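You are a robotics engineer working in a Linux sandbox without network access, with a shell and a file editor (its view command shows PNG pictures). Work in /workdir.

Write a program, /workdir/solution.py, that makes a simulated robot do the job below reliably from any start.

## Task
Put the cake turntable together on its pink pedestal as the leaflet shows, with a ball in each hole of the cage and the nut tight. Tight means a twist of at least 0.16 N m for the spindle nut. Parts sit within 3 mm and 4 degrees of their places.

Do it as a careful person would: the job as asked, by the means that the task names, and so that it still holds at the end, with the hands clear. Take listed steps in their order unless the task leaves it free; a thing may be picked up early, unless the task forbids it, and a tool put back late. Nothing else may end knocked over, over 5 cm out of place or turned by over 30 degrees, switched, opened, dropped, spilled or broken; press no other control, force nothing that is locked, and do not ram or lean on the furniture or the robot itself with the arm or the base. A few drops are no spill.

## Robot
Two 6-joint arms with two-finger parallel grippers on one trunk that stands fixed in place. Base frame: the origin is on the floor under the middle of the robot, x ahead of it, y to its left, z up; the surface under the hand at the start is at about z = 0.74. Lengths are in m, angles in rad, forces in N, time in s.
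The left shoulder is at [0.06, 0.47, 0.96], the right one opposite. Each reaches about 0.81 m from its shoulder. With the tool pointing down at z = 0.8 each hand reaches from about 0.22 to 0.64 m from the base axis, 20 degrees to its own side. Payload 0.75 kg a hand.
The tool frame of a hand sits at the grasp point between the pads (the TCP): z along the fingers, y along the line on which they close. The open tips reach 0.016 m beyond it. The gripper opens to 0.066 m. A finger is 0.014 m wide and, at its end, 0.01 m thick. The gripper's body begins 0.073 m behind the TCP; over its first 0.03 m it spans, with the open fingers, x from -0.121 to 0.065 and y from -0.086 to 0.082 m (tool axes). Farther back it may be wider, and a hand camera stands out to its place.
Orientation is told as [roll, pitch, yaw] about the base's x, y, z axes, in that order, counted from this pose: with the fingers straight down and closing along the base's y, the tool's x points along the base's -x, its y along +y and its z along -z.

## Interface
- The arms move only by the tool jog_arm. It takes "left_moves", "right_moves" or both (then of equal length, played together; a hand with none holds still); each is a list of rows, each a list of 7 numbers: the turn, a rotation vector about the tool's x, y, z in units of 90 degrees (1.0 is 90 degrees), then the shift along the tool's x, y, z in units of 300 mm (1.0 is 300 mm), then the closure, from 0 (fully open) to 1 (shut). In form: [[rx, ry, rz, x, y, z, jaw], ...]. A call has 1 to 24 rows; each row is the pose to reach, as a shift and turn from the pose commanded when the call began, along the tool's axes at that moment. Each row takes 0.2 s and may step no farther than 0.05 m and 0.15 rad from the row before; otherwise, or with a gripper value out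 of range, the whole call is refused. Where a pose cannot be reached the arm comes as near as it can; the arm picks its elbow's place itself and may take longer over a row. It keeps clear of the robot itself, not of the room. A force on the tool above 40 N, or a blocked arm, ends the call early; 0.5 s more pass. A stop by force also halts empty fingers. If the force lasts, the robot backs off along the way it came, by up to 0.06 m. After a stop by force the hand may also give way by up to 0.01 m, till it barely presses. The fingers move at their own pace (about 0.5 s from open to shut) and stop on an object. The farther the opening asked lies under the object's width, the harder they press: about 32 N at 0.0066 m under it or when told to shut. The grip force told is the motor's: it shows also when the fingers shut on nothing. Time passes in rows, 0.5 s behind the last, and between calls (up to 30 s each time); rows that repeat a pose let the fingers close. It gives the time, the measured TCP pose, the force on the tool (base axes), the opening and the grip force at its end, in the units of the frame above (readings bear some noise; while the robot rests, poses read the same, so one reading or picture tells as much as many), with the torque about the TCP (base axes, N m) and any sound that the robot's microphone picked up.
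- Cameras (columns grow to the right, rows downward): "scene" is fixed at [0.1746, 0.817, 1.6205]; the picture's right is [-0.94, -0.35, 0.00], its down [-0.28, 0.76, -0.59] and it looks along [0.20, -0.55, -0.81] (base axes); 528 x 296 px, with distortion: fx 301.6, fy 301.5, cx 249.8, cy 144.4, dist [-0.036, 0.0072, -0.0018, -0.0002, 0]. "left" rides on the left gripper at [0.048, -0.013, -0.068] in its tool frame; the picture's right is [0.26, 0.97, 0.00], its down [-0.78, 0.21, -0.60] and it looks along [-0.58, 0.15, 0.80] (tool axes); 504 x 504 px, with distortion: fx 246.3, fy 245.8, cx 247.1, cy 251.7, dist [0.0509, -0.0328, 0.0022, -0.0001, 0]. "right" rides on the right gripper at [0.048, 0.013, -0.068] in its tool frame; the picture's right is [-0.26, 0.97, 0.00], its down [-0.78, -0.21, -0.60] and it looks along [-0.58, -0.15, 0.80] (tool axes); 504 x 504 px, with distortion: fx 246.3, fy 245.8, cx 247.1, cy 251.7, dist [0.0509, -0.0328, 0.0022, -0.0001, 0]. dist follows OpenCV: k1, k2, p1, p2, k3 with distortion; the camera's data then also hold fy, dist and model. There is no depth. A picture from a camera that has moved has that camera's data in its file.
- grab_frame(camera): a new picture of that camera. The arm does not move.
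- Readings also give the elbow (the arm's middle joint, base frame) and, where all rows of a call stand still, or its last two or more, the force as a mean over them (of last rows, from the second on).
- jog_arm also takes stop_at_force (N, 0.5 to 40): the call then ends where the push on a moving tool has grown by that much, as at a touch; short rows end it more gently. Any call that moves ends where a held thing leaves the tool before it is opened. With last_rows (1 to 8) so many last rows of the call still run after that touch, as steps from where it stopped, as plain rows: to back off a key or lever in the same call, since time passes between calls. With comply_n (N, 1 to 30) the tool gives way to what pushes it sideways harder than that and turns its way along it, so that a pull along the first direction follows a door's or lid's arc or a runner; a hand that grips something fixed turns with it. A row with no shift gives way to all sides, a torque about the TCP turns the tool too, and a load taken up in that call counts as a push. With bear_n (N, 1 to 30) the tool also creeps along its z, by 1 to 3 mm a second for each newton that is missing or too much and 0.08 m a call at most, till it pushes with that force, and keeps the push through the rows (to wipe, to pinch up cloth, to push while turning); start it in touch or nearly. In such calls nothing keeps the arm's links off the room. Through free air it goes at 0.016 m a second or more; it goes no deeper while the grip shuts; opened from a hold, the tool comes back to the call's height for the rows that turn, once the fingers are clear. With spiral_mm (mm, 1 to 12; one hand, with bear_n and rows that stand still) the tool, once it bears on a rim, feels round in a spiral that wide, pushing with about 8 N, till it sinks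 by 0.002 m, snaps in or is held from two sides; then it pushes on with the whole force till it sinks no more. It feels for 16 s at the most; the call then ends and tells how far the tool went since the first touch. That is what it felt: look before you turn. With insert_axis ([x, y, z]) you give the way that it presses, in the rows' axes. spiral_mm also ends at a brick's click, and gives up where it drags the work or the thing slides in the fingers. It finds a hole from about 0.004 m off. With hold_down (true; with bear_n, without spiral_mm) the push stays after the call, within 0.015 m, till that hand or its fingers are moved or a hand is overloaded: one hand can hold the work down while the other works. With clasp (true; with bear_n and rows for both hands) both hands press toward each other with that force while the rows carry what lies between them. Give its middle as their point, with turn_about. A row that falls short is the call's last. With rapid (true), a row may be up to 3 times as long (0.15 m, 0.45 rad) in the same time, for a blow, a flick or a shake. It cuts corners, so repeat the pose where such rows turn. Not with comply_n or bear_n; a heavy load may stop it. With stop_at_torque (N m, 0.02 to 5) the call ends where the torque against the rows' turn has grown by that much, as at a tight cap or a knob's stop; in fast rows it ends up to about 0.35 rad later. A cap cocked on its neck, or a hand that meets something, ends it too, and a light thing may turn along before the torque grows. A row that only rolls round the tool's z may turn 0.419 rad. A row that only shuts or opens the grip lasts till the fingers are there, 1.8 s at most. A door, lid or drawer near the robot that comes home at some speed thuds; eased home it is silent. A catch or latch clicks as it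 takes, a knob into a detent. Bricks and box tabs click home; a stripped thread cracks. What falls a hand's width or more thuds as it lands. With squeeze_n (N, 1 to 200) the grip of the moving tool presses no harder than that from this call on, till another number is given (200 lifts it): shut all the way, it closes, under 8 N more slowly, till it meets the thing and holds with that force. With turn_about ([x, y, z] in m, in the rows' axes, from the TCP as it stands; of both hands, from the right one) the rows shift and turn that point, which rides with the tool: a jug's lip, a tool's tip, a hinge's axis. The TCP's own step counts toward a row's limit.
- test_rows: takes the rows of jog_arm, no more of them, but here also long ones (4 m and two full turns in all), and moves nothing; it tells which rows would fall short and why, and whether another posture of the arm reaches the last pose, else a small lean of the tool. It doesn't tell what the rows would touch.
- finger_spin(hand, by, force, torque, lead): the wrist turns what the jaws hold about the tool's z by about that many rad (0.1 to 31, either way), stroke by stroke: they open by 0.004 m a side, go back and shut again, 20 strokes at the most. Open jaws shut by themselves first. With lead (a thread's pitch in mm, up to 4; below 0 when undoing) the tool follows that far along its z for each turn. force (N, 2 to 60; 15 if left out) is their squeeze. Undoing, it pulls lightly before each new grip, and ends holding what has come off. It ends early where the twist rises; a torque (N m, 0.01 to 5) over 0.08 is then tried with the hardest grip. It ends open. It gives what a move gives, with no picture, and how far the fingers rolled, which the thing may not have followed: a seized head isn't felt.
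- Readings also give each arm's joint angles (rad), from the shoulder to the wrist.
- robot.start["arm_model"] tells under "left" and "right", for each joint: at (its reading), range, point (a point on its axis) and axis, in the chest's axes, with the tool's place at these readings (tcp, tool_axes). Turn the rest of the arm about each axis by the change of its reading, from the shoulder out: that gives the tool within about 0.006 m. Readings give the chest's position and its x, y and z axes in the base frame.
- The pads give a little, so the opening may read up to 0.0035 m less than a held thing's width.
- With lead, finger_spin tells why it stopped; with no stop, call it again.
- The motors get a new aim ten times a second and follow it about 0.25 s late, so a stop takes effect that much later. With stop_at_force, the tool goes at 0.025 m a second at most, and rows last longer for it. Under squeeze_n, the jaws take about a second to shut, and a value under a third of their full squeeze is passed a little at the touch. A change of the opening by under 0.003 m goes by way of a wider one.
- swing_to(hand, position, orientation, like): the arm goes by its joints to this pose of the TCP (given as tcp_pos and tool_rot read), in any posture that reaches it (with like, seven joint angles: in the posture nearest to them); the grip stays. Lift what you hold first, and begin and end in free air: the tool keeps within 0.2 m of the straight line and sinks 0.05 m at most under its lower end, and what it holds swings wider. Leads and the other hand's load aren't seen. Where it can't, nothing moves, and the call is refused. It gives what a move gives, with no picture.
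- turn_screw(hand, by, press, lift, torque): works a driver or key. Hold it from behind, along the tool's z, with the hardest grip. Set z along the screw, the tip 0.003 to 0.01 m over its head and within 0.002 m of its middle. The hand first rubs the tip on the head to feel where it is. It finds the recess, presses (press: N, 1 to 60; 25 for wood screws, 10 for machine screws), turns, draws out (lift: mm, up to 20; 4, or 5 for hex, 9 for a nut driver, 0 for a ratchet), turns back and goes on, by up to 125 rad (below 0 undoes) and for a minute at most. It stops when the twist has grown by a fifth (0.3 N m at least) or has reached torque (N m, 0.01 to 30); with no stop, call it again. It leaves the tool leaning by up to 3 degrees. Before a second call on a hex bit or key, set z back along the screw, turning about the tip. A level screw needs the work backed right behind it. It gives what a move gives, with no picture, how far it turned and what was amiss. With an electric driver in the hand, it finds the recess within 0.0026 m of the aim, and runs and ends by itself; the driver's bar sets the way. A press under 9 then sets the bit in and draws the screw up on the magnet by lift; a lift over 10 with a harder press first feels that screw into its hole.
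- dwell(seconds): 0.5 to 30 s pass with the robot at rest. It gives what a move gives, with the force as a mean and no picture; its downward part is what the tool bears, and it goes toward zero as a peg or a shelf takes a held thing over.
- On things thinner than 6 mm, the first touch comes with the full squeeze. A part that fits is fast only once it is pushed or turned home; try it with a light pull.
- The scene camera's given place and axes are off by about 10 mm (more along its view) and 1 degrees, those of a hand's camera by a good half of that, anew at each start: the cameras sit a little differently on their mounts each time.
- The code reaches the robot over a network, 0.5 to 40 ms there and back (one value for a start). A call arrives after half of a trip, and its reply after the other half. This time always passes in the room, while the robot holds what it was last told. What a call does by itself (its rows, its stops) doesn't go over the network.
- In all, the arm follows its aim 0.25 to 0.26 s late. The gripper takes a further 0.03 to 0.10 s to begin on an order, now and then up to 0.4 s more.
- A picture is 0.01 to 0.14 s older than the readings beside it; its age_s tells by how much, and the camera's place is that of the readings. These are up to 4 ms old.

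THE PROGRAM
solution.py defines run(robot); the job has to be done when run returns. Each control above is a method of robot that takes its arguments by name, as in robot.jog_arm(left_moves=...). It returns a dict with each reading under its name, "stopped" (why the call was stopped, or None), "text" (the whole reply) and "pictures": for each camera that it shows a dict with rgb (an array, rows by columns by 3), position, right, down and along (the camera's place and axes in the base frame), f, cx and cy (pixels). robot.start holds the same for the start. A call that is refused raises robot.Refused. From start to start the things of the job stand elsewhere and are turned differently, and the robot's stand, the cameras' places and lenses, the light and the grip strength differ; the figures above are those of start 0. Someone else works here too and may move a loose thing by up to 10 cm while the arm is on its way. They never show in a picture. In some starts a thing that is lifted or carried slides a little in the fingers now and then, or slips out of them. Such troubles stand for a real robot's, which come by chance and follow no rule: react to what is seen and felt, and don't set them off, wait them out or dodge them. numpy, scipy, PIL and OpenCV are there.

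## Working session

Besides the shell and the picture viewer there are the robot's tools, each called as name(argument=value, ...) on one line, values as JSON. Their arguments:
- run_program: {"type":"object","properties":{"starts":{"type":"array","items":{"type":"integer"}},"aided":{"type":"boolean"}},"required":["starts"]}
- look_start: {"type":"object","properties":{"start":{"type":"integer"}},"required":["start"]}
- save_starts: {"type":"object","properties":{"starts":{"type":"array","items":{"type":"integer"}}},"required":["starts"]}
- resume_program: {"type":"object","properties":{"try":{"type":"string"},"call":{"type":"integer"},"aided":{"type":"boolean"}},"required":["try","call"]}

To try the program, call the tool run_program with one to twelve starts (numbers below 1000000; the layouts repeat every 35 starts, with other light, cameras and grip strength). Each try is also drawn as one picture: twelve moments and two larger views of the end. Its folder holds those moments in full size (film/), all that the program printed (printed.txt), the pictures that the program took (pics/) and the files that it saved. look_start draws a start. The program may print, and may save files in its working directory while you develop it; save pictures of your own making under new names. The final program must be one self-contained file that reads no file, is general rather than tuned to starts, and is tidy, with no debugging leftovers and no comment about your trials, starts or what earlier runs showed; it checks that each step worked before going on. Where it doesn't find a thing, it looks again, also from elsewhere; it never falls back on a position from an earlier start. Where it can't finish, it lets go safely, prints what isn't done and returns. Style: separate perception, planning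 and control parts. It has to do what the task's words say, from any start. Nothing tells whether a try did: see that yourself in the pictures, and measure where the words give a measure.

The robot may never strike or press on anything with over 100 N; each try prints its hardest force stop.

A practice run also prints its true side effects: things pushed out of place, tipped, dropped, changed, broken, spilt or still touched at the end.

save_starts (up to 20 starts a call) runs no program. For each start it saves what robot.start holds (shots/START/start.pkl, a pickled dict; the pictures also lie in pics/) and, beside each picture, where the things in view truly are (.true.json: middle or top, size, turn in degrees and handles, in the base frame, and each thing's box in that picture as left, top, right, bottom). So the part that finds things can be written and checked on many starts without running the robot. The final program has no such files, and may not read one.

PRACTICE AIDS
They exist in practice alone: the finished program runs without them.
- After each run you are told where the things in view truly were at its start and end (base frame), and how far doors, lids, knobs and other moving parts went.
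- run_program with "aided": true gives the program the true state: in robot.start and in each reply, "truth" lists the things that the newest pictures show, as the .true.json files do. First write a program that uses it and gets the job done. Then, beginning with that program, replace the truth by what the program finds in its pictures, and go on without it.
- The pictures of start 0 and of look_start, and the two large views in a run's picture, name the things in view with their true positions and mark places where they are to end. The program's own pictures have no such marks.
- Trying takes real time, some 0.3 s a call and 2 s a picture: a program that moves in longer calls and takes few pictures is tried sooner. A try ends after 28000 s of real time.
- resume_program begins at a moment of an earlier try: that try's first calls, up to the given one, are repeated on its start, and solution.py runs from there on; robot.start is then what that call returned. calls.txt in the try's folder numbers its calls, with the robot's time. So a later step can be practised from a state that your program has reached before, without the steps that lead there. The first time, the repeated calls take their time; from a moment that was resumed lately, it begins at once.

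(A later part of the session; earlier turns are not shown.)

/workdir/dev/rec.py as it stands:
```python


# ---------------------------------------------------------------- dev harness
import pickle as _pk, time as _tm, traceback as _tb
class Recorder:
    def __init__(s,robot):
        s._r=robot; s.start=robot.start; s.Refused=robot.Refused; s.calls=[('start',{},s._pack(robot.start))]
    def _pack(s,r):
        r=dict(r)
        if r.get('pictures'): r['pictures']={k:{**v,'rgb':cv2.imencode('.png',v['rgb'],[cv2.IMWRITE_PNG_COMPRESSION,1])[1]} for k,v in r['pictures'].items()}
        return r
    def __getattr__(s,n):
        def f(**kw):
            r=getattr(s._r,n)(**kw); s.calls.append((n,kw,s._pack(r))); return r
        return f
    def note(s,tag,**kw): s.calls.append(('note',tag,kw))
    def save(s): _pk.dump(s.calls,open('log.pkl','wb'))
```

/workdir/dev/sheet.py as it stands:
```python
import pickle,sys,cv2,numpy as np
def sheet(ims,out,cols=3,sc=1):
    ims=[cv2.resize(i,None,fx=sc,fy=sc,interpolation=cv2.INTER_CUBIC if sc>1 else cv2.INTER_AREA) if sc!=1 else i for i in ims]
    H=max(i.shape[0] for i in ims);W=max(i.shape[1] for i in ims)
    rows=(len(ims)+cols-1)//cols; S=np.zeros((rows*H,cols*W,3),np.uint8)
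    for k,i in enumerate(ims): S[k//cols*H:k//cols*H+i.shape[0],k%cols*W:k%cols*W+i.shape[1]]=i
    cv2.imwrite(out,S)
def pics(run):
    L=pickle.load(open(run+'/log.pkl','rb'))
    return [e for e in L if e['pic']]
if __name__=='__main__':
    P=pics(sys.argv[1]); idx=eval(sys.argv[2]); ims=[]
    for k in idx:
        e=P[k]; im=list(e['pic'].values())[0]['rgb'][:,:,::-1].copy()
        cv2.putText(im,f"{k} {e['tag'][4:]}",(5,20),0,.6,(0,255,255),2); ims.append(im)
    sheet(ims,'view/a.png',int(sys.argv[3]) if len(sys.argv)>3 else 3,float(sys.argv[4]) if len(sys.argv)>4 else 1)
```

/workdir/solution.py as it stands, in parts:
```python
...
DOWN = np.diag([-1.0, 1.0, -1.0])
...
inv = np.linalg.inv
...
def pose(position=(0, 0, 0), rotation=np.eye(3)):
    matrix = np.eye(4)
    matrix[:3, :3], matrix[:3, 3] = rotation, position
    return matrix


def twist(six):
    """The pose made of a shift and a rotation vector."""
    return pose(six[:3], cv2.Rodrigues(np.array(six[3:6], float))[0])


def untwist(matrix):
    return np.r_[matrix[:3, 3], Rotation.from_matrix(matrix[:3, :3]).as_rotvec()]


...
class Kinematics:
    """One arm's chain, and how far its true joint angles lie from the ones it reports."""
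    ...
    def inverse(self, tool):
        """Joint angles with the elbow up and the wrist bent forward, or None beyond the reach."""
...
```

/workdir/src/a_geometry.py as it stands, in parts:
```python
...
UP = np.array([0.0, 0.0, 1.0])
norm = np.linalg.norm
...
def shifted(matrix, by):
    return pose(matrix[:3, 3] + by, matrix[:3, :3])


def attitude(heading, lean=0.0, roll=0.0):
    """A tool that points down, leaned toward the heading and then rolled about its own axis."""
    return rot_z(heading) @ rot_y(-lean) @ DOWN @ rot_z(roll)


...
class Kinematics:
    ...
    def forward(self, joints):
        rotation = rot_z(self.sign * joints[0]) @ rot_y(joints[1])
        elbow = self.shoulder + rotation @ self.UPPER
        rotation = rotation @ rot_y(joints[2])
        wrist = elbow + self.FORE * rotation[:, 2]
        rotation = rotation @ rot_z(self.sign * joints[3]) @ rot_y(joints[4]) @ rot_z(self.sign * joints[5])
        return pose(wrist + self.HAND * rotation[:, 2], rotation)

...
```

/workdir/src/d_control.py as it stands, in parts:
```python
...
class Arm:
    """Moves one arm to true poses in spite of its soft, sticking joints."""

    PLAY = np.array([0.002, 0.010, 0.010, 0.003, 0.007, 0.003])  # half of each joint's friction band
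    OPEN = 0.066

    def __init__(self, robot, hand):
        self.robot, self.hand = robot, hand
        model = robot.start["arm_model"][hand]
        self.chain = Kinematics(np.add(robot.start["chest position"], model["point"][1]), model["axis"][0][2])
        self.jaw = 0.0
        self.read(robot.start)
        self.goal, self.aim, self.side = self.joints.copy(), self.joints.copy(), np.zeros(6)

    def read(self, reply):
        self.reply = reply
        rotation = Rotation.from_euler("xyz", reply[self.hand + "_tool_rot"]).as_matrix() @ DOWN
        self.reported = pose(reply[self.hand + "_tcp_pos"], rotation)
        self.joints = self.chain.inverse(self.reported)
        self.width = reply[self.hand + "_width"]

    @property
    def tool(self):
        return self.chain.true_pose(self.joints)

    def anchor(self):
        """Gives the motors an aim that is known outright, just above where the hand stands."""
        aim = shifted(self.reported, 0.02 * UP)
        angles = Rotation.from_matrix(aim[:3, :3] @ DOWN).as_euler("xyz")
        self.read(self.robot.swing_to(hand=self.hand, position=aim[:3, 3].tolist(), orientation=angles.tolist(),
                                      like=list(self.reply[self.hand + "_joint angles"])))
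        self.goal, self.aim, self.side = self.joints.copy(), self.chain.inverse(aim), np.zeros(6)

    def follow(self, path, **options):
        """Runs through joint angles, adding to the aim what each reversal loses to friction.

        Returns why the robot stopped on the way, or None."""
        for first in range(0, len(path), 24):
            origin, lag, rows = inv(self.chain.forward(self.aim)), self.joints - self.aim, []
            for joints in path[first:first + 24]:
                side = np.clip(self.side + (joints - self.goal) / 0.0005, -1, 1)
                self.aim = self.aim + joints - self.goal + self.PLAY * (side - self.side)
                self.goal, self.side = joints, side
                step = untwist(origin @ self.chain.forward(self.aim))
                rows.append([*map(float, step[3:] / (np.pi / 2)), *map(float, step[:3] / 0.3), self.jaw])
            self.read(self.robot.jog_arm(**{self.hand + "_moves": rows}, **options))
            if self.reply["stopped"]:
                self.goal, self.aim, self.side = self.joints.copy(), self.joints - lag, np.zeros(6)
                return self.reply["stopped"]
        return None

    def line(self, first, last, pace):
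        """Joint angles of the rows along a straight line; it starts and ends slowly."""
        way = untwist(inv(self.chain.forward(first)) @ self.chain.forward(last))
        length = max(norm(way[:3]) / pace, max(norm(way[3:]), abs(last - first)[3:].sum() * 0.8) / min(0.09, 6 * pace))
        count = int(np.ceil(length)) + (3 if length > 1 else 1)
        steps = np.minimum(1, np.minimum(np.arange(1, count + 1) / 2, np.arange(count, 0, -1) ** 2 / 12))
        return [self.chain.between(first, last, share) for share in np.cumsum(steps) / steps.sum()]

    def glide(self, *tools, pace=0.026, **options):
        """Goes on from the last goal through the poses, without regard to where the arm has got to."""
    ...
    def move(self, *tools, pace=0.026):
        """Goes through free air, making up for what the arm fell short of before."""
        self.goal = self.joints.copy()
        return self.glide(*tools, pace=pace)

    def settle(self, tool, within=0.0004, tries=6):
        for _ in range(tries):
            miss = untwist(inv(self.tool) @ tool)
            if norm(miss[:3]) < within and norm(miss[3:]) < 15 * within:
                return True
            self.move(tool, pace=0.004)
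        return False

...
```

run_program(starts=[0], aided=true)

```text
start 0: the program ran to its end; ended at 141 s after 75 calls; force stops 0; side effects: none; picture: runs/008_start0/film.png
truly, at the start (base frame, m): turntable pedestal middle [0.339, 0.259, 0.794], turned 121.0 degrees; brass bush middle [0.279, 0.496, 0.761], turned -35.0 degrees; ball cage middle [0.38, 0.01, 0.753], turned -90.0 degrees; steel ball middle [0.403, -0.073, 0.753], turned -52.0 degrees; steel ball middle [0.54, 0.161, 0.749], turned -116.0 degrees; steel ball middle [0.445, 0.112, 0.749], turned 119.0 degrees; steel ball middle [0.425, -0.061, 0.753], turned -113.0 degrees; steel ball middle [0.57, -0.13, 0.753], turned -156.0 degrees; steel ball middle [0.386, -0.168, 0.753], turned -80.0 degrees; bearing disc middle [0.54, 0.01, 0.754], turned -90.0 degrees; turntable platter middle [0.505, 0.565, 0.789], turned -90.0 degrees; spindle nut middle [0.338, 0.494, 0.75], turned -76.0 degrees; bearing tray middle [0.46, -0.045, 0.746], turned -90.0 degrees; turntable leaflet middle [0.742, 0.26, 0.873], turned -90.0 degrees
truly, at the end (base frame, m): turntable pedestal middle [0.339, 0.259, 0.794], turned 121.0 degrees; brass bush middle [0.279, 0.496, 0.761], turned -35.0 degrees; ball cage middle [0.38, 0.01, 0.753], turned -90.0 degrees; steel ball middle [0.403, -0.073, 0.753], turned -52.0 degrees; steel ball middle [0.54, 0.161, 0.749], turned -116.0 degrees; steel ball middle [0.445, 0.112, 0.749], turned 119.0 degrees; steel ball middle [0.425, -0.061, 0.753], turned -113.0 degrees; steel ball middle [0.386, -0.168, 0.753], turned -80.0 degrees; bearing disc middle [0.54, 0.01, 0.754], turned -90.0 degrees; turntable platter middle [0.505, 0.565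, 0.789], turned -90.0 degrees; spindle nut middle [0.338, 0.494, 0.75], turned -76.0 degrees; platter tray middle [0.46, 0.565, 0.772], turned -90.0 degrees
unreach left 1
unreach right 2
unreach right 3
unreach right 4
unreach right 6
[[3.6 2.  2.8 2.3 1.9 2.7]
 [5.1 5.8 1.  5.8 4.3 4. ]
 [2.7 1.4 1.2 1.4 2.7 2. ]
 [4.6 1.1 1.8 2.3 0.7 1.5]
 [1.5 5.7 2.4 1.7 1.8 1.6]
 [0.8 4.7 2.2 5.5 1.1 2.5]]
```

```bash
cd /workdir; cat > dev/lib.py <<'E'
import sys,pickle,cv2,numpy as np
sys.path.insert(0,'/workdir'); sys.path.insert(0,'/workdir/dev')
np.set_printoptions(precision=2,suppress=True,linewidth=200)
from sheet import sheet
def unpack(r):
    if r.get('pictures'): r=dict(r); r['pictures']={k:{**v,'rgb':cv2.imdecode(v['rgb'],1)} for k,v in r['pictures'].items()}
    return r
def load(run): return pickle.load(open(f'/workdir/runs/{run}/log.pkl','rb'))
E
cat > dev/ctl.py <<'E'
from lib import *
from solution import *
L=load(sys.argv[1]); ch={'left':Kinematics([.06,.47,.96],-1),'right':Kinematics([.06,-.47,.96],1)}; aim={}; last={}
lo,hi=int(sys.argv[2]),int(sys.argv[3])
for i,(n,kw,r) in enumerate(L):
    if n=='swing_to': h=kw['hand']; aim[h]=pose(kw['position'],Rotation.from_euler('xyz',kw['orientation']).as_matrix()@DOWN)
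    elif n=='jog_arm':
        h='left' if 'left_moves' in kw else 'right'; row=np.array(kw[h+'_moves'][-1]); aim[h]=aim[h]@twist(np.r_[row[3:6]*.3,row[:3]*np.pi/2])
    else: continue
    q=ch[h].inverse(pose(r[h+'_tcp_pos'],Rotation.from_euler('xyz',r[h+'_tool_rot']).as_matrix()@DOWN)); c=ch[h].inverse(aim[h])
    p=last.get(h,(q,c)); last[h]=(q,c)
    f=lambda v:' '.join('%5.1f'%x if abs(x)<100 else '  big' for x in v*1e3)
    if lo<=i<hi: print(i,h[0],len(kw.get(h+'_moves',[])),'dcmd',f(c-p[1]),'| dq',f(q-p[0]),'| lag',f(q-c))
E
python3 dev/ctl.py 008_start0 0 40
```

```text
1 l 0 dcmd   0.0   0.0   0.0   0.0   0.0   0.0 | dq   0.0   0.0   0.0   0.0   0.0   0.0 | lag  -0.2   3.5  19.1  -0.2  -6.3   0.6
2 r 0 dcmd   0.0   0.0   0.0   0.0   0.0   0.0 | dq   0.0   0.0   0.0   0.0   0.0   0.0 | lag   0.7   6.7  16.6  -1.5  -4.6   0.6
3 r 22 dcmd   big   big   big  -3.2 -80.4   big | dq   big   big   big   0.4 -76.2   big | lag   3.1  -1.2  17.8   2.1  -0.4  -0.1
4 l 10 dcmd   big   big   big  38.9   big   big | dq   big   big   big  36.5   big   big | lag  -4.4  11.0   8.9  -2.7  -2.3   0.6
5 l 8 dcmd   2.2 -39.1  93.0  -5.2 -76.1   7.3 | dq   5.6 -10.6  75.4  -0.6 -61.4   3.3 | lag  -0.9  39.4  -8.7   1.9  12.5  -3.3
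6 l 6 dcmd  -7.5  -8.5 -22.4  -1.3  -0.8  -8.1 | dq  -3.4 -13.9  -0.1  -3.0 -13.5  -5.2 | lag   3.1  34.0  13.5   0.2  -0.3  -0.4
7 l 3 dcmd  -0.0  25.5  -2.3   8.4  26.8   9.1 | dq  -0.8  -0.5  -4.7   7.1  26.1   7.1 | lag   2.4   8.0  11.1  -1.0  -1.0  -2.4
8 l 6 dcmd   3.6   6.0  22.5 -10.3 -27.3 -10.0 | dq  -0.0   4.3   9.9  -5.3 -20.8  -8.0 | lag  -1.2   6.3  -1.5   3.9   5.5  -0.4
9 l 3 dcmd   1.8   1.7 -27.4   7.0  21.5  10.0 | dq   0.2   1.6  -9.8   3.5  10.1   6.8 | lag  -2.9   6.2  16.1   0.4  -5.8  -3.7
11 l 13 dcmd   big   big   big -26.8   big   big | dq   big   big   big -24.6   big   big | lag   3.6  23.5  -2.8   2.7   0.2   7.9
13 l 11 dcmd   big   big   big -11.7   big   big | dq   big   big   big -13.1   big   big | lag   3.2   8.3  14.8   1.3   0.2  -2.6
14 l 8 dcmd   1.9 -29.8  81.1   7.4 -67.8   4.5 | dq   0.1  -0.8  64.1   3.4 -62.2   4.3 | lag   1.4  37.4  -2.1  -2.7   5.7  -2.8
15 l 6 dcmd   1.5  -9.0 -23.0  -8.0  22.5   0.2 | dq  -2.1  -7.5  -8.4  -1.5  14.2  -0.1 | lag  -2.1  38.9  12.5   3.8  -2.6  -3.2
16 l 3 dcmd   3.6  -1.5  25.3  -0.5 -19.7   0.3 | dq   5.7  -6.7  13.6  -4.9 -16.9   3.6 | lag  -0.0  33.8   0.8  -0.5   0.2   0.1
17 l 3 dcmd  -7.4  25.1 -28.2  10.4  25.2  -9.2 | dq  -6.1   4.0 -25.3   9.7  30.0  -5.7 | lag   1.2  12.7   3.7  -1.2   5.0   3.7
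18 l 6 dcmd   6.7   1.1  37.1 -11.4 -32.8   8.4 | dq   2.8  -0.5  35.6  -6.9 -37.3   2.5 | lag  -2.7  11.0   2.2   3.3   0.5  -2.2
20 l 15 dcmd   big  -6.8 -74.0   7.5  76.5   big | dq   big -10.6 -57.8   5.4  71.1   big | lag   1.2   7.2  18.4   1.2  -4.9   2.0
22 l 12 dcmd   big   big   big -23.2   big   big | dq   big   big   big -25.0   big   big | lag   1.8  23.5  -2.9  -0.6   1.5  -1.1
24 l 19 dcmd   big  11.1   big -73.2   big   big | dq   big  -4.4   big -72.1   big   big | lag   0.2   8.0   0.1   0.5   3.3  -0.5
25 l 8 dcmd  -6.4  13.0  28.5  -3.1 -47.7   4.4 | dq  -5.0  15.4  25.5  -3.2 -44.6   6.8 | lag   1.5  10.3  -3.0   0.4   6.5   1.8
26 l 3 dcmd   6.6 -22.3   3.0   0.6  -3.1  -8.3 | dq   5.3  -5.1   3.8  -0.9  -5.8  -8.3 | lag   0.2  27.6  -2.1  -1.2   3.8   1.9
27 l 3 dcmd  -6.7  22.7 -17.1   6.5  16.7  12.0 | dq  -2.8  -0.2  -0.7   6.8   8.7   9.2 | lag   4.2   4.6  14.3  -0.9  -4.2  -0.9
28 l 3 dcmd   0.5   3.0  -2.0 -11.7 -20.1  -9.2 | dq  -2.9   2.5  -2.3  -7.0 -12.0  -4.9 | lag   0.9   4.1  13.9   3.9   3.9   3.4
29 l 3 dcmd   6.6   0.5  20.4   7.2  20.0   7.7 | dq   0.9  -0.1   5.8   4.5  10.1  -0.5 | lag  -4.8   3.5  -0.6   1.2  -6.0  -4.8
31 l 24 dcmd   big -35.1   big   big   big   big | dq   big -22.3 -87.2   big   big   big | lag  -3.1  16.3  16.5  -3.5  -0.2  -0.0
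32 l 8 dcmd  21.0  19.7 -22.6  35.0  23.9   big | dq  21.1   7.2 -22.1  34.8  17.7   big | lag  -3.0   3.8  16.9  -3.8  -6.3   6.7
34 l 13 dcmd   big   big   big   big   big   big | dq   big   big   big   big   big   big | lag   0.4   8.5  15.5  -7.1   1.4   4.3
36 l 24 dcmd   big   big   big   big   big   big | dq   big   big   big   big   big   big | lag  -1.3   3.4  19.6   2.2  -3.9  -4.8
37 l 13 dcmd  69.8  96.3   big -84.9   big   big | dq  68.6  99.5   big -86.2   big   big | lag  -2.5   6.7  15.1   0.9  -3.3  -4.7
38 l 9 dcmd   3.0   5.4  64.7  -2.0 -70.8   9.0 | dq   4.2   9.7  56.9  -3.0 -69.8  13.4 | lag  -1.3  10.9   7.3  -0.1  -2.4  -0.3
39 l 6 dcmd  -5.2 -24.3 -32.2   7.0  27.0 -10.3 | dq  -2.1  -0.0 -23.4   1.7  29.1 -11.2 | lag   1.9  35.2  16.1  -5.4  -0.3  -1.2
```

```bash
cd /workdir; python3 - <<'E'
import re
s=open('src/d_control.py').read()
s=s.replace("""                side = np.clip(self.side + (joints - self.goal) / 0.0005, -1, 1)
                self.aim = self.aim + joints - self.goal + self.PLAY * (side - self.side)
                self.goal, self.side = joints, side
""","""                self.side = np.clip(self.side + (joints - self.goal) / self.EPS, -1, 1)
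                more = self.RATE * (self.PLAY * self.side - self.lead)
                self.aim, self.lead, self.goal = self.aim + joints - self.goal + more, self.lead + more, joints
""")
s=s.replace("    OPEN = 0.066\n","    OPEN = 0.066\n    EPS, RATE, ROWS = 0.0005, 0.5, 6\n")
s=s.replace("        self.goal, self.aim, self.side = self.joints.copy(), self.joints.copy(), np.zeros(6)\n","        self.assume(self.joints)\n")
s=s.replace("        self.goal, self.aim, self.side = self.joints.copy(), self.chain.inverse(aim), np.zeros(6)\n","        self.assume(self.chain.inverse(aim))\n")
s=s.replace("                self.goal, self.aim, self.side = self.joints.copy(), self.joints - lag, np.zeros(6)\n","                self.assume(self.joints - lag)\n")
s=s.replace("    @property\n    def tool","    def assume(self, aim):\n        self.goal, self.aim, self.side, self.lead = self.joints, aim, np.zeros(6), np.zeros(6)\n\n    @property\n    def tool")
s=s.replace("count = int(np.ceil(length)) + (3 if length > 1 else 1)","count = max(int(np.ceil(length)) + 3, self.ROWS)")
s=s.replace("np.arange(count, 0, -1) ** 2 / 12","np.arange(count, 0, -1) ** 2 / 16")
open('src/d_control.py','w').write(s)
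E
cat > dev/x6.py <<'E'

def run(robot):
    robot=Recorder(robot)
    try:
        arms={h:Arm(robot,h) for h in('left','right')}
        for a in arms.values(): a.anchor()
        park=lambda a:pose([.3,-a.chain.sign*.55,1.02],attitude(0))
        arms['right'].move(park(arms['right'])); a=arms['left']
        P=[(.38,.3,.93,-.5,0),(.52,.2,.93,-.5,0),(.48,.02,.91,-.8,.3),(.5,.5,.93,1.,0)]
        for EPS,RATE,ROWS,k in[(.0005,.5,6,1),(.001,.4,8,1),(.001,.4,8,.8),(.002,.5,6,.8)]:
            a.EPS,a.RATE,a.ROWS,a.PLAY=EPS,RATE,ROWS,Arm.PLAY*k; errs=[]
            for v in P:
                t=pose(v[:3],attitude(*v[3:])); a.move(t); E=lambda:norm(a.tool[:3,3]-t[:3,3]); e=[E()]
                t=shifted(t,-.02*UP); a.move(t,pace=.004); e.append(E())
                for i in range(5): a.settle(t,.0001,1); e.append(E())
                for i in range(3): t=shifted(t,-.003*UP); a.glide(t,pace=.001); e.append(E())
                errs.append(e)
            print(EPS,RATE,ROWS,k); print(np.round(np.array(errs)*1e3,1))
    except Exception: _tb.print_exc()
    robot.save()
E
cat src/a_geometry.py src/d_control.py dev/rec.py dev/x6.py > solution.py; python3 -c "import solution"
```

```text
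(no output)
```

run_program(starts=[0], aided=true)

```text
start 0: the program ran to its end; ended at 388 s after 167 calls; force stops 0; side effects: none; picture: runs/009_start0/film.png
truly, at the start (base frame, m): turntable pedestal middle [0.339, 0.259, 0.794], turned 121.0 degrees; brass bush middle [0.279, 0.496, 0.761], turned -35.0 degrees; ball cage middle [0.38, 0.01, 0.753], turned -90.0 degrees; steel ball middle [0.403, -0.073, 0.753], turned -52.0 degrees; steel ball middle [0.54, 0.161, 0.749], turned -116.0 degrees; steel ball middle [0.445, 0.112, 0.749], turned 119.0 degrees; steel ball middle [0.425, -0.061, 0.753], turned -113.0 degrees; steel ball middle [0.57, -0.13, 0.753], turned -156.0 degrees; steel ball middle [0.386, -0.168, 0.753], turned -80.0 degrees; bearing disc middle [0.54, 0.01, 0.754], turned -90.0 degrees; turntable platter middle [0.505, 0.565, 0.789], turned -90.0 degrees; spindle nut middle [0.338, 0.494, 0.75], turned -76.0 degrees; bearing tray middle [0.46, -0.045, 0.746], turned -90.0 degrees; turntable leaflet middle [0.742, 0.26, 0.873], turned -90.0 degrees
truly, at the end (base frame, m): turntable pedestal middle [0.339, 0.259, 0.794], turned 121.0 degrees; brass bush middle [0.279, 0.496, 0.761], turned -35.0 degrees; ball cage middle [0.38, 0.01, 0.753], turned -90.0 degrees; steel ball middle [0.403, -0.073, 0.753], turned -52.0 degrees; steel ball middle [0.54, 0.161, 0.749], turned -116.0 degrees; steel ball middle [0.445, 0.112, 0.749], turned 119.0 degrees; steel ball middle [0.425, -0.061, 0.753], turned -113.0 degrees; bearing disc middle [0.54, 0.01, 0.754], turned -90.0 degrees; turntable platter middle [0.505, 0.565, 0.789], turned -90.0 degrees; spindle nut middle [0.338, 0.494, 0.75], turned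 -76.0 degrees; platter tray middle [0.46, 0.565, 0.772], turned -90.0 degrees; turntable leaflet middle [0.742, 0.26, 0.873], turned -90.0 degrees
0.0005 0.5 6 1
[[4.7 2.7 1.8 2.6 2.1 3.4 4.1 3.6 2.  2. ]
 [2.2 1.9 6.7 3.4 2.4 2.5 1.1 0.9 1.8 0.9]
 [4.6 4.2 1.8 6.  4.7 1.3 4.2 2.  1.6 1.4]
 [5.1 2.4 2.2 0.9 1.  3.9 2.5 1.5 1.4 1.5]]
0.001 0.4 8 1
[[2.6 3.1 3.2 6.2 4.3 4.5 5.6 4.1 3.3 3.2]
 [2.3 2.9 5.8 4.1 2.6 7.6 2.2 3.5 3.2 4.2]
 [3.9 3.7 3.8 8.5 6.6 4.3 4.7 3.  0.7 1.3]
 [5.2 2.5 1.5 3.9 2.4 1.6 3.2 1.9 1.8 1.3]]
0.001 0.4 8 0.8
[[2.4 3.4 2.1 0.7 1.4 0.7 1.2 1.7 0.9 0.8]
 [2.5 2.2 2.1 3.4 1.2 4.7 6.1 2.9 4.  1.4]
 [1.5 0.2 2.9 1.2 2.6 7.  5.3 1.9 4.3 7.3]
 [2.7 1.3 1.8 2.3 0.8 4.9 5.7 3.3 5.1 5.6]]
0.002 0.5 6 0.8
[[3.6 3.3 0.7 3.1 2.4 2.8 2.9 2.2 2.4 2.2]
 [1.9 5.  2.8 1.3 5.  1.2 1.4 1.4 1.3 1.4]
 [3.9 5.9 4.9 4.9 2.6 0.7 3.6 4.5 1.8 1.5]
 [2.8 0.7 2.4 3.  2.3 2.  1.7 0.7 1.3 1.2]]
```

```bash
cd /workdir; python3 dev/ctl.py 009_start0 44 66
```

```text
44 l 8 dcmd  -0.0   3.8   4.7   0.0  -8.6   0.0 | dq   0.1   4.0   1.2   0.7  -6.0  -0.2 | lag   1.3   4.1   1.5   0.8  -0.3  -1.9
45 l 21 dcmd   big   big   big  -9.7  -8.3   big | dq   big   big   big -10.3  -7.5   big | lag   2.0  24.5   0.5   0.2   0.5   6.2
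46 l 10 dcmd  -8.6  48.5  36.5  12.6 -92.7  -7.3 | dq  -5.5  30.3  36.4   6.9 -94.7 -11.2 | lag   5.1   6.3   0.4  -5.5  -1.4   2.3
47 l 9 dcmd   2.3 -17.2  -0.6  -0.9  29.5   9.8 | dq  -3.2  -0.6   2.3   5.3  26.3   7.4 | lag  -0.4  22.9   3.3   0.7  -4.6  -0.1
48 l 9 dcmd   6.5  -5.4 -21.0 -10.8 -24.2  -9.2 | dq   7.3  -3.0 -13.1 -10.8 -17.0  -8.7 | lag   0.4  25.3  11.3   0.6   2.7   0.4
49 l 9 dcmd  -7.1  19.8  29.8  11.1  20.0  11.0 | dq  -3.6  -1.3  19.8   7.5  12.6  11.9 | lag   4.0   4.2   1.3  -3.0  -4.7   1.3
50 l 9 dcmd   0.8   5.3 -28.5  -7.8 -19.8 -12.5 | dq  -0.5   6.3 -16.5  -6.5 -15.9  -9.4 | lag   2.7   5.2  13.2  -1.6  -0.8   4.3
51 l 9 dcmd   2.3 -22.5  26.9   9.9  23.2   8.5 | dq   0.1  -1.8  15.5   9.7  20.5   3.5 | lag   0.4  25.8   1.8  -1.8  -3.5  -0.6
52 l 9 dcmd   0.1  23.8   5.2   0.1 -23.2   0.2 | dq   0.7   1.4   7.0   0.2 -19.5   0.5 | lag   1.1   3.5   3.6  -1.8   0.3  -0.2
53 l 9 dcmd   0.0   5.2   4.8   0.0  -9.8   0.0 | dq   0.6   6.8   0.5   0.0  -7.4   0.5 | lag   1.6   5.2  -0.7  -1.7   2.7   0.3
54 l 9 dcmd   0.0   4.9   4.7   0.0  -9.6   0.0 | dq  -0.5   1.0   5.8   0.0  -8.9  -0.5 | lag   1.2   1.3   0.4  -1.7   3.5  -0.3
55 l 11 dcmd  44.2   big   big -11.6   big  41.1 | dq  39.5   big   big  -5.4   big  37.2 | lag  -3.5   6.4  15.7   4.6   0.1  -4.2
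56 l 9 dcmd   2.9   5.6  72.5  -0.3 -83.1   3.9 | dq   4.6  11.9  50.4  -0.2 -71.3   4.6 | lag  -1.9  12.7  -6.3   4.7  11.9  -3.6
57 l 9 dcmd  -4.8 -26.0   2.5  -0.1  15.1  -2.5 | dq  -2.0  -1.4  11.1  -0.6   2.4   0.1 | lag   0.9  37.3   2.3   4.1  -0.9  -1.0
58 l 9 dcmd   0.7  -5.2 -28.5   2.2  -1.8  -3.0 | dq   0.8   0.1 -28.6  -3.6   9.6   1.3 | lag   1.0  42.6   2.2  -1.7  10.5   3.3
59 l 9 dcmd  -1.3  -5.0  39.3   8.5 -21.5  -3.9 | dq  -1.0 -15.6  46.8   8.0 -35.5  -2.2 | lag   1.3  32.1   9.7  -2.3  -3.5   5.1
60 l 9 dcmd   1.4  30.3 -46.6  -9.6  39.3   0.6 | dq   0.9   5.8 -44.2  -5.9  44.5  -5.2 | lag   0.8   7.7  12.2   1.4   1.6  -0.7
61 l 9 dcmd  -1.0   5.0  36.7   7.6 -32.6  10.8 | dq   0.1   6.2  20.9   1.9 -29.1   8.8 | lag   1.9   8.9  -3.6  -4.3   5.1  -2.7
62 l 9 dcmd  -0.0   2.0   6.7   0.3  -8.7   0.1 | dq   0.0   2.1  11.7   0.2  -8.8  -0.0 | lag   1.9   9.0   1.4  -4.4   4.9  -2.8
63 l 9 dcmd  -0.0   2.1   6.4   0.0  -8.5   0.0 | dq   0.5   0.9   7.4  -0.1 -10.4   0.5 | lag   2.4   7.8   2.5  -4.5   3.0  -2.3
64 l 9 dcmd  -0.0   2.2   6.2   0.0  -8.4   0.0 | dq  -0.3   7.5  -0.4   0.0  -7.1  -0.3 | lag   2.1  13.1  -4.1  -4.5   4.3  -2.6
65 l 12 dcmd   big   big   big -11.6   big -16.7 | dq   big  99.7   big  -5.5   big -16.3 | lag  -3.3   8.5  14.2   1.7   1.5  -2.2
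```

```bash
cd /workdir; cat > dev/x6.py <<'E'

def run(robot):
    robot=Recorder(robot)
    try:
        a=Arm(robot,'left'); a.anchor(); a.move(pose([.5,.25,.93],attitude(-.4))); a.PLAY=Arm.PLAY*0; a.lead*=0
        def step(d,n=1):
            q=a.goal; a.follow([q+d*(i+1)/n for i in range(n)]); return (a.joints-a.aim)*1e3
        out=[]
        for j,s in[(1,.002),(2,.002),(4,.002),(0,.001)]:
            for sg in(1,-1):
                d=np.eye(6)[j]*s*sg; step(d*15,6); print(j,sg,' '.join('%.0f'%step(d)[j] for i in range(12)))
        z=[]
        for i in range(24):
            T=shifted(a.chain.forward(a.goal),-.001*UP*(1 if i else 15)); step(a.chain.inverse(T)-a.goal,1 if i else 6); z.append((a.tool[:3,3]-T[:3,3])*1e3)
        print(np.round(np.array(z).T,1))
        for i in range(3): a.read(robot.dwell(seconds=1)); print(np.round((a.joints-a.aim)*1e3,1))
    except Exception: _tb.print_exc()
    robot.save()
E
cat src/a_geometry.py src/d_control.py dev/rec.py dev/x6.py > solution.py; python3 -c "import solution"
```

```text
(no output)
```

run_program(starts=[0,5], aided=true)

```text
start 0: the program ran to its end; ended at 112 s after 133 calls; force stops 0; side effects: none; picture: runs/010_start0/film.png
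truly, at the start (base frame, m): turntable pedestal middle [0.339, 0.259, 0.794], turned 121.0 degrees; brass bush middle [0.279, 0.496, 0.761], turned -35.0 degrees; ball cage middle [0.38, 0.01, 0.753], turned -90.0 degrees; steel ball middle [0.403, -0.073, 0.753], turned -52.0 degrees; steel ball middle [0.54, 0.161, 0.749], turned -116.0 degrees; steel ball middle [0.445, 0.112, 0.749], turned 119.0 degrees; steel ball middle [0.425, -0.061, 0.753], turned -113.0 degrees; steel ball middle [0.57, -0.13, 0.753], turned -156.0 degrees; steel ball middle [0.386, -0.168, 0.753], turned -80.0 degrees; bearing disc middle [0.54, 0.01, 0.754], turned -90.0 degrees; turntable platter middle [0.505, 0.565, 0.789], turned -90.0 degrees; spindle nut middle [0.338, 0.494, 0.75], turned -76.0 degrees; bearing tray middle [0.46, -0.045, 0.746], turned -90.0 degrees; turntable leaflet middle [0.742, 0.26, 0.873], turned -90.0 degrees
truly, at the end (base frame, m): turntable pedestal middle [0.339, 0.259, 0.794], turned 121.0 degrees; brass bush middle [0.279, 0.496, 0.761], turned -35.0 degrees; ball cage middle [0.38, 0.01, 0.753], turned -90.0 degrees; steel ball middle [0.403, -0.073, 0.753], turned -52.0 degrees; steel ball middle [0.54, 0.161, 0.749], turned -116.0 degrees; steel ball middle [0.445, 0.112, 0.749], turned 119.0 degrees; steel ball middle [0.425, -0.061, 0.753], turned -113.0 degrees; steel ball middle [0.57, -0.13, 0.753], turned -156.0 degrees; steel ball middle [0.386, -0.168, 0.753], turned -80.0 degrees; bearing disc middle [0.54, 0.01, 0.754], turned -90.0 degrees; turntable platter middle [0.505, 0.565, 0.789], turned -90.0 degrees; spindle nut middle [0.338, 0.494, 0.75], turned -76.0 degrees; turntable leaflet middle [0.742, 0.26, 0.873], turned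 -90.0 degrees; bearing tray middle [0.46, -0.045, 0.746], turned -90.0 degrees; platter tray middle [0.46, 0.565, 0.772], turned -90.0 degrees
1 1 5 9 7 5 4 1 0 7 8 7 5 3
1 -1 35 36 38 39 42 41 37 37 35 32 34 36
2 1 3 4 11 9 8 3 5 4 2 6 5 5
2 -1 11 9 10 7 6 7 7 11 9 13 14 11
4 1 -7 -2 -4 -5 -3 -5 -6 -9 -11 -10 -13 -15
4 -1 0 4 6 6 8 8 5 7 6 7 8 11
0 1 -3 -1 -2 -1 -2 -1 -2 -2 -2 -2 -3 -3
0 -1 3 4 2 3 3 2 3 4 3 4 3 2
[[ 6.   6.5  5.5  5.2  5.8  5.9  5.8  6.1  6.   6.   5.9  6.1  6.2  6.2
   5.9  5.7  6.   6.1  6.3  6.   6.1  6.3  6.7  6.5]
 [-3.5 -3.7 -3.3 -3.3 -3.5 -3.6 -3.5 -3.2 -3.3 -3.3 -3.3 -3.4 -3.3 -3.3
  -2.9 -2.9 -3.1 -3.1 -3.2 -2.9 -3.  -3.1 -3.4 -3.2]
 [ 2.6  2.5  1.4  1.5  1.3  1.8  2.6  2.3  2.   1.5  2.2  1.4  1.8  2.6
   1.9  2.   2.7  2.6  2.7  2.3  2.4  2.4  2.1  2.5]]
[ 0.8  8.4 -5.1 -0.7  9.9 -3.1]
[ 1.3  7.4 -1.5 -0.7  7.1 -2.7]
[ 0.8  8.1 -1.1  0.4  7.1 -3.5]

start 5: the program ran to its end; ended at 109 s after 133 calls; force stops 0; side effects: none; picture: runs/010_start5/film.png
truly, at the start (base frame, m): turntable pedestal middle [0.514, 0.181, 0.794], turned -129.0 degrees; brass bush middle [0.344, 0.315, 0.761], turned 25.0 degrees; ball cage middle [0.38, -0.09, 0.753], turned -90.0 degrees; steel ball middle [0.436, -0.217, 0.753], turned 74.0 degrees; steel ball middle [0.339, 0.094, 0.749], turned -161.0 degrees; steel ball middle [0.28, -0.104, 0.749], turned 68.0 degrees; steel ball middle [0.295, 0.101, 0.749], turned -84.0 degrees; steel ball middle [0.386, -0.34, 0.749], turned 25.0 degrees; steel ball middle [0.278, -0.238, 0.749], turned -76.0 degrees; bearing disc middle [0.54, -0.09, 0.754], turned -90.0 degrees; turntable platter middle [0.505, 0.465, 0.789], turned -90.0 degrees; spindle nut middle [0.354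, 0.54, 0.75], turned 124.0 degrees; bearing tray middle [0.46, -0.145, 0.746], turned -90.0 degrees; platter tray middle [0.46, 0.465, 0.772], turned -90.0 degrees; turntable leaflet middle [0.75, 0.213, 0.873], turned -90.0 degrees
truly, at the end (base frame, m): turntable pedestal middle [0.514, 0.181, 0.794], turned -129.0 degrees; brass bush middle [0.344, 0.315, 0.761], turned 25.0 degrees; ball cage middle [0.38, -0.09, 0.753], turned -90.0 degrees; steel ball middle [0.436, -0.217, 0.753], turned 74.0 degrees; steel ball middle [0.339, 0.094, 0.749], turned -161.0 degrees; steel ball middle [0.28, -0.104, 0.749], turned 68.0 degrees; steel ball middle [0.295, 0.101, 0.749], turned -84.0 degrees; steel ball middle [0.386, -0.34, 0.749], turned 25.0 degrees; steel ball middle [0.278, -0.238, 0.749], turned -76.0 degrees; bearing disc middle [0.54, -0.09, 0.754], turned -90.0 degrees; turntable platter middle [0.505, 0.465, 0.789], turned -90.0 degrees; spindle nut middle [0.354, 0.54, 0.75], turned 124.0 degrees; turntable leaflet middle [0.75, 0.213, 0.873], turned -90.0 degrees; platter tray middle [0.46, 0.465, 0.772], turned -90.0 degrees; bearing tray middle [0.46, -0.145, 0.746], turned -90.0 degrees
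1 1 6 4 2 3 6 4 4 4 2 8 7 4
1 -1 35 36 37 35 36 38 38 40 33 33 35 37
2 1 4 7 4 3 6 10 8 8 6 6 3 1
2 -1 6 7 7 9 10 11 14 13 11 10 14 13
4 1 -10 -5 -6 -8 -10 -7 -8 -10 -8 -5 -7 -8
4 -1 1 3 6 5 -1 1 3 4 6 5 8 8
0 1 -1 -1 -2 -3 -3 -0 -1 -2 -3 -4 -4 -2
0 -1 2 3 4 5 4 4 3 4 4 5 6 5
[[ 6.1  6.1  6.1  5.8  5.7  5.2  5.3  5.3  5.8  5.2  5.2  5.6  6.   6.5
   6.7  6.6  7.   6.8  6.5  6.4  6.4  6.6  6.5  6.6]
 [-4.2 -4.3 -4.2 -4.  -4.  -3.7 -3.7 -3.6 -3.7 -3.4 -3.4 -3.5 -3.5 -3.5
  -3.7 -3.5 -3.6 -3.6 -3.2 -3.2 -3.1 -3.2 -3.4 -3.4]
 [ 2.7  2.6  3.1  3.   2.3  2.3  1.6  2.4  3.2  2.2  2.5  2.4  1.9  1.7
   1.5  1.6  2.4  1.5  1.1  1.3  2.2  2.9  2.1  2.6]]
[ 2.1  6.1  0.8 -3.1  2.   2.2]
[ 2.1  5.8  2.8 -3.1  0.3  2.2]
[ 2.2  6.8  1.7 -3.   2.4  2.2]
```

```bash
cd /workdir; ls -la --time-style=full-iso runs/010_*/log.pkl runs/009*/log.pkl; tail -3 runs/010_start0/calls.txt; python3 -c "
import sys; sys.path.insert(0,'dev')
from lib import *
L=load('010_start0'); print(L[20][2]['text'])"
```

```text
-rw-r--r-- 1 agent agent 1670730 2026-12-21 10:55:57.123931649 +0000 runs/009_start0/log.pkl
-rw-r--r-- 1 agent agent 1455373 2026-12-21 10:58:09.115939495 +0000 runs/010_start0/log.pkl
-rw-r--r-- 1 agent agent 1423015 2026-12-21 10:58:02.926639353 +0000 runs/010_start5/log.pkl
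131 108.8 s dwell
132 110.3 s dwell
133 111.9 s dwell
time: 19.6
left_tcp_pos: [0.5027, 0.2496, 0.9053]
left_tool_rot: [-0.002, 0.043, -0.4]
left_wrist_force: [-0.7, -0.1, -8.0]
left_ft_torque: [-0.27, -0.29, 0.01]
left_width: 0.0659
left_grasp_force: 0.1
left_joint angles: [0.461, 0.574, 0.0, 1.248, 0.005, 1.363, 0.059]
left_elbow: [0.2517, 0.3774, 1.1802]
right_tcp_pos: [0.3407, -0.0874, 0.9693]
right_tool_rot: [-0.012, 0.009, 0.005]
right_wrist_force: [-0.3, -2.3, 0.5]
right_ft_torque: [0.11, -0.02, 0.0]
right_width: 0.0662
right_grasp_force: 0.1
right_joint angles: [0.937, 0.433, 0.0, 1.265, 0.0, 1.459, 0.932]
right_elbow: [0.1681, -0.3252, 1.2052]
left joints allow a turn about the tool's z of: [2.967, -2.967]
chest position: [0.0, 0.0, 0.96]
chest axes: [[1.0, 0.0, 0.0], [0.0, 1.0, 0.0], [0.0, 0.0, 1.0]]
```

```bash
cd /workdir; cat > dev/ctl2.py <<'E'
from lib import *
from solution import *
L=load(sys.argv[1]); ch=Kinematics([.06,.47,.96],-1); D=[];E=[];lag=[];A=[]
for i,(n,kw,r) in enumerate(L):
    if n=='swing_to' and kw['hand']=='left': aim=pose(kw['position'],Rotation.from_euler('xyz',kw['orientation']).as_matrix()@DOWN)
    elif n=='jog_arm' and 'left_moves' in kw: row=np.array(kw['left_moves'][-1]); aim=aim@twist(np.r_[row[3:6]*.3,row[:3]*np.pi/2])
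    elif n!='dwell': continue
    T=pose(r['left_tcp_pos'],Rotation.from_euler('xyz',r['left_tool_rot']).as_matrix()@DOWN); q=np.delete(r['left_joint angles'],2)
    D.append(ch.inverse(T)-q); E.append(untwist(inv(ch.forward(q))@T)); lag.append(q-ch.inverse(aim)); A.append(ch.inverse(aim))
D=np.array(D)*1e3;E=np.array(E)*1e3; lag=np.array(lag)*1e3
print(D.mean(0),D.std(0),E.mean(0),E.std(0))
if len(sys.argv)>2:
  for k,j in enumerate([1,1,2,2,4,4,0,0]): print(j,np.round(lag[3+13*k:15+13*k,j]).astype(int))
  print(np.round(lag[-27:].T).astype(int))
E
python3 dev/ctl2.py 010_start0 1; python3 dev/ctl2.py 010_start5 1;  python3 dev/ctl2.py 009_start0
```

```text
[-0.26 -0.16  0.27  0.11 -1.01  1.03] [0.62 0.74 1.3  0.81 1.14 0.96] [-0.15  0.1  -0.    0.18 -0.9  -1.32] [0.24 0.32 0.33 0.8  1.1  0.98]
1 [ 5 10  8  6  4  2  0  7  8  6  6  4]
1 [34 36 38 40 42 39 37 38 35 33 35 37]
2 [ 4  3 10  8  6  4  6  4  2  7  5  4]
2 [14 10 11  7  8  6  8 10  9 11 13 11]
4 [ -6  -1  -3  -5  -2  -4  -6  -6  -8 -10 -10 -12]
4 [ 2  4  6  8  9  9  7  9  8  8 10 12]
0 [-3 -1 -2 -1 -2 -1 -2 -2 -3 -2 -3 -4]
0 [3 4 2 3 2 1 2 3 3 4 3 2]
[[ 1  1  1  1  1  1  1  1  1  1  1  1  1  1  1  1  1  1  1  1  1  1  1  1  1  1  1]
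 [ 7  7  6  7  9 10  9  9  8  7  6  9  8  7  8  7  6  7  6  5  6  7  7  6  8  8  8]
 [-5 -5  0 -2 -4 -5 -5 -6 -2 -1  0 -2 -2 -4  0 -2 -4 -5 -4 -2 -1 -2 -3 -5 -3 -3 -1]
 [ 0  0  0  0  0  0  0  0  0  0  0  0  0  0  0  0  0  0  0  0  0  0  0  0  0  0  0]
 [10  8  6  9 10 10 12 11  7  7  7  8  8 11  8 11 12 11 10  8  7  7  7 10 10  8  8]
 [-4 -4 -4 -4 -4 -4 -4 -4 -4 -4 -4 -4 -6 -6 -6 -6 -6 -6 -6 -6 -6 -6 -6 -6 -6 -6 -6]]
[-0.11 -0.27  0.57 -0.22 -1.23  1.31] [0.46 0.89 1.21 0.75 1.14 0.76] [-0.11  0.09  0.04 -0.14 -0.94 -1.36] [0.25 0.19 0.39 0.74 1.34 0.82]
1 [7 5 3 3 6 4 4 5 3 8 6 4]
1 [36 36 38 33 35 37 39 40 33 35 35 37]
2 [ 5  3  1 -1  4  9  7  7  7  5  3  1]
2 [ 6  7  7  7  9 11 13 12 10 12 12 14]
4 [ -8  -3  -5  -7  -9  -6  -8 -10  -7  -6  -6  -8]
4 [2 4 4 6 1 3 5 3 5 7 9 8]
0 [-2 -1 -2 -3 -4 -1 -2 -3 -4 -4 -5 -2]
0 [2 3 4 5 4 5 2 3 4 5 5 6]
[[ 4  4  4  4  4  4  4  4  4  2  2  2  2  2  2  2  2  2  2  2  2  2  2  2  2  2  2]
 [ 7  6  5  4  5  4  6  5  4  3  4  5  5  8  9  9  8  7  6  7  6  7  6  5  7  7  7]
 [-2  0 -2  0  4  5  3  1 -1  3  3  1 -1  0 -2 -4 -5  0  1  0 -2 -3  0 -2  0  2  2]
 [-2 -2 -2 -2 -2 -2 -2 -2 -2 -2 -2 -2 -2 -2 -2 -2 -2 -2 -2 -2 -2 -2 -2 -2 -2 -2 -4]
 [ 4  3  4  4  1  0  3  6  5  3  4  3  2  3  3  6  6  2  0  3  5  6  4  4  2  2  2]
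 [ 0  0  0  0  0  0  0  0  0  0  0  0  0  0  0  0  0  0  0  0  0  0  0  0  0  0  0]]
[ 0.06  0.01  0.23 -0.18 -0.85  1.03] [0.73 0.9  1.31 0.76 1.12 0.98] [-0.08 -0.03  0.07  0.06 -0.64 -0.9 ] [0.26 0.34 0.35 0.81 1.   0.86]
```

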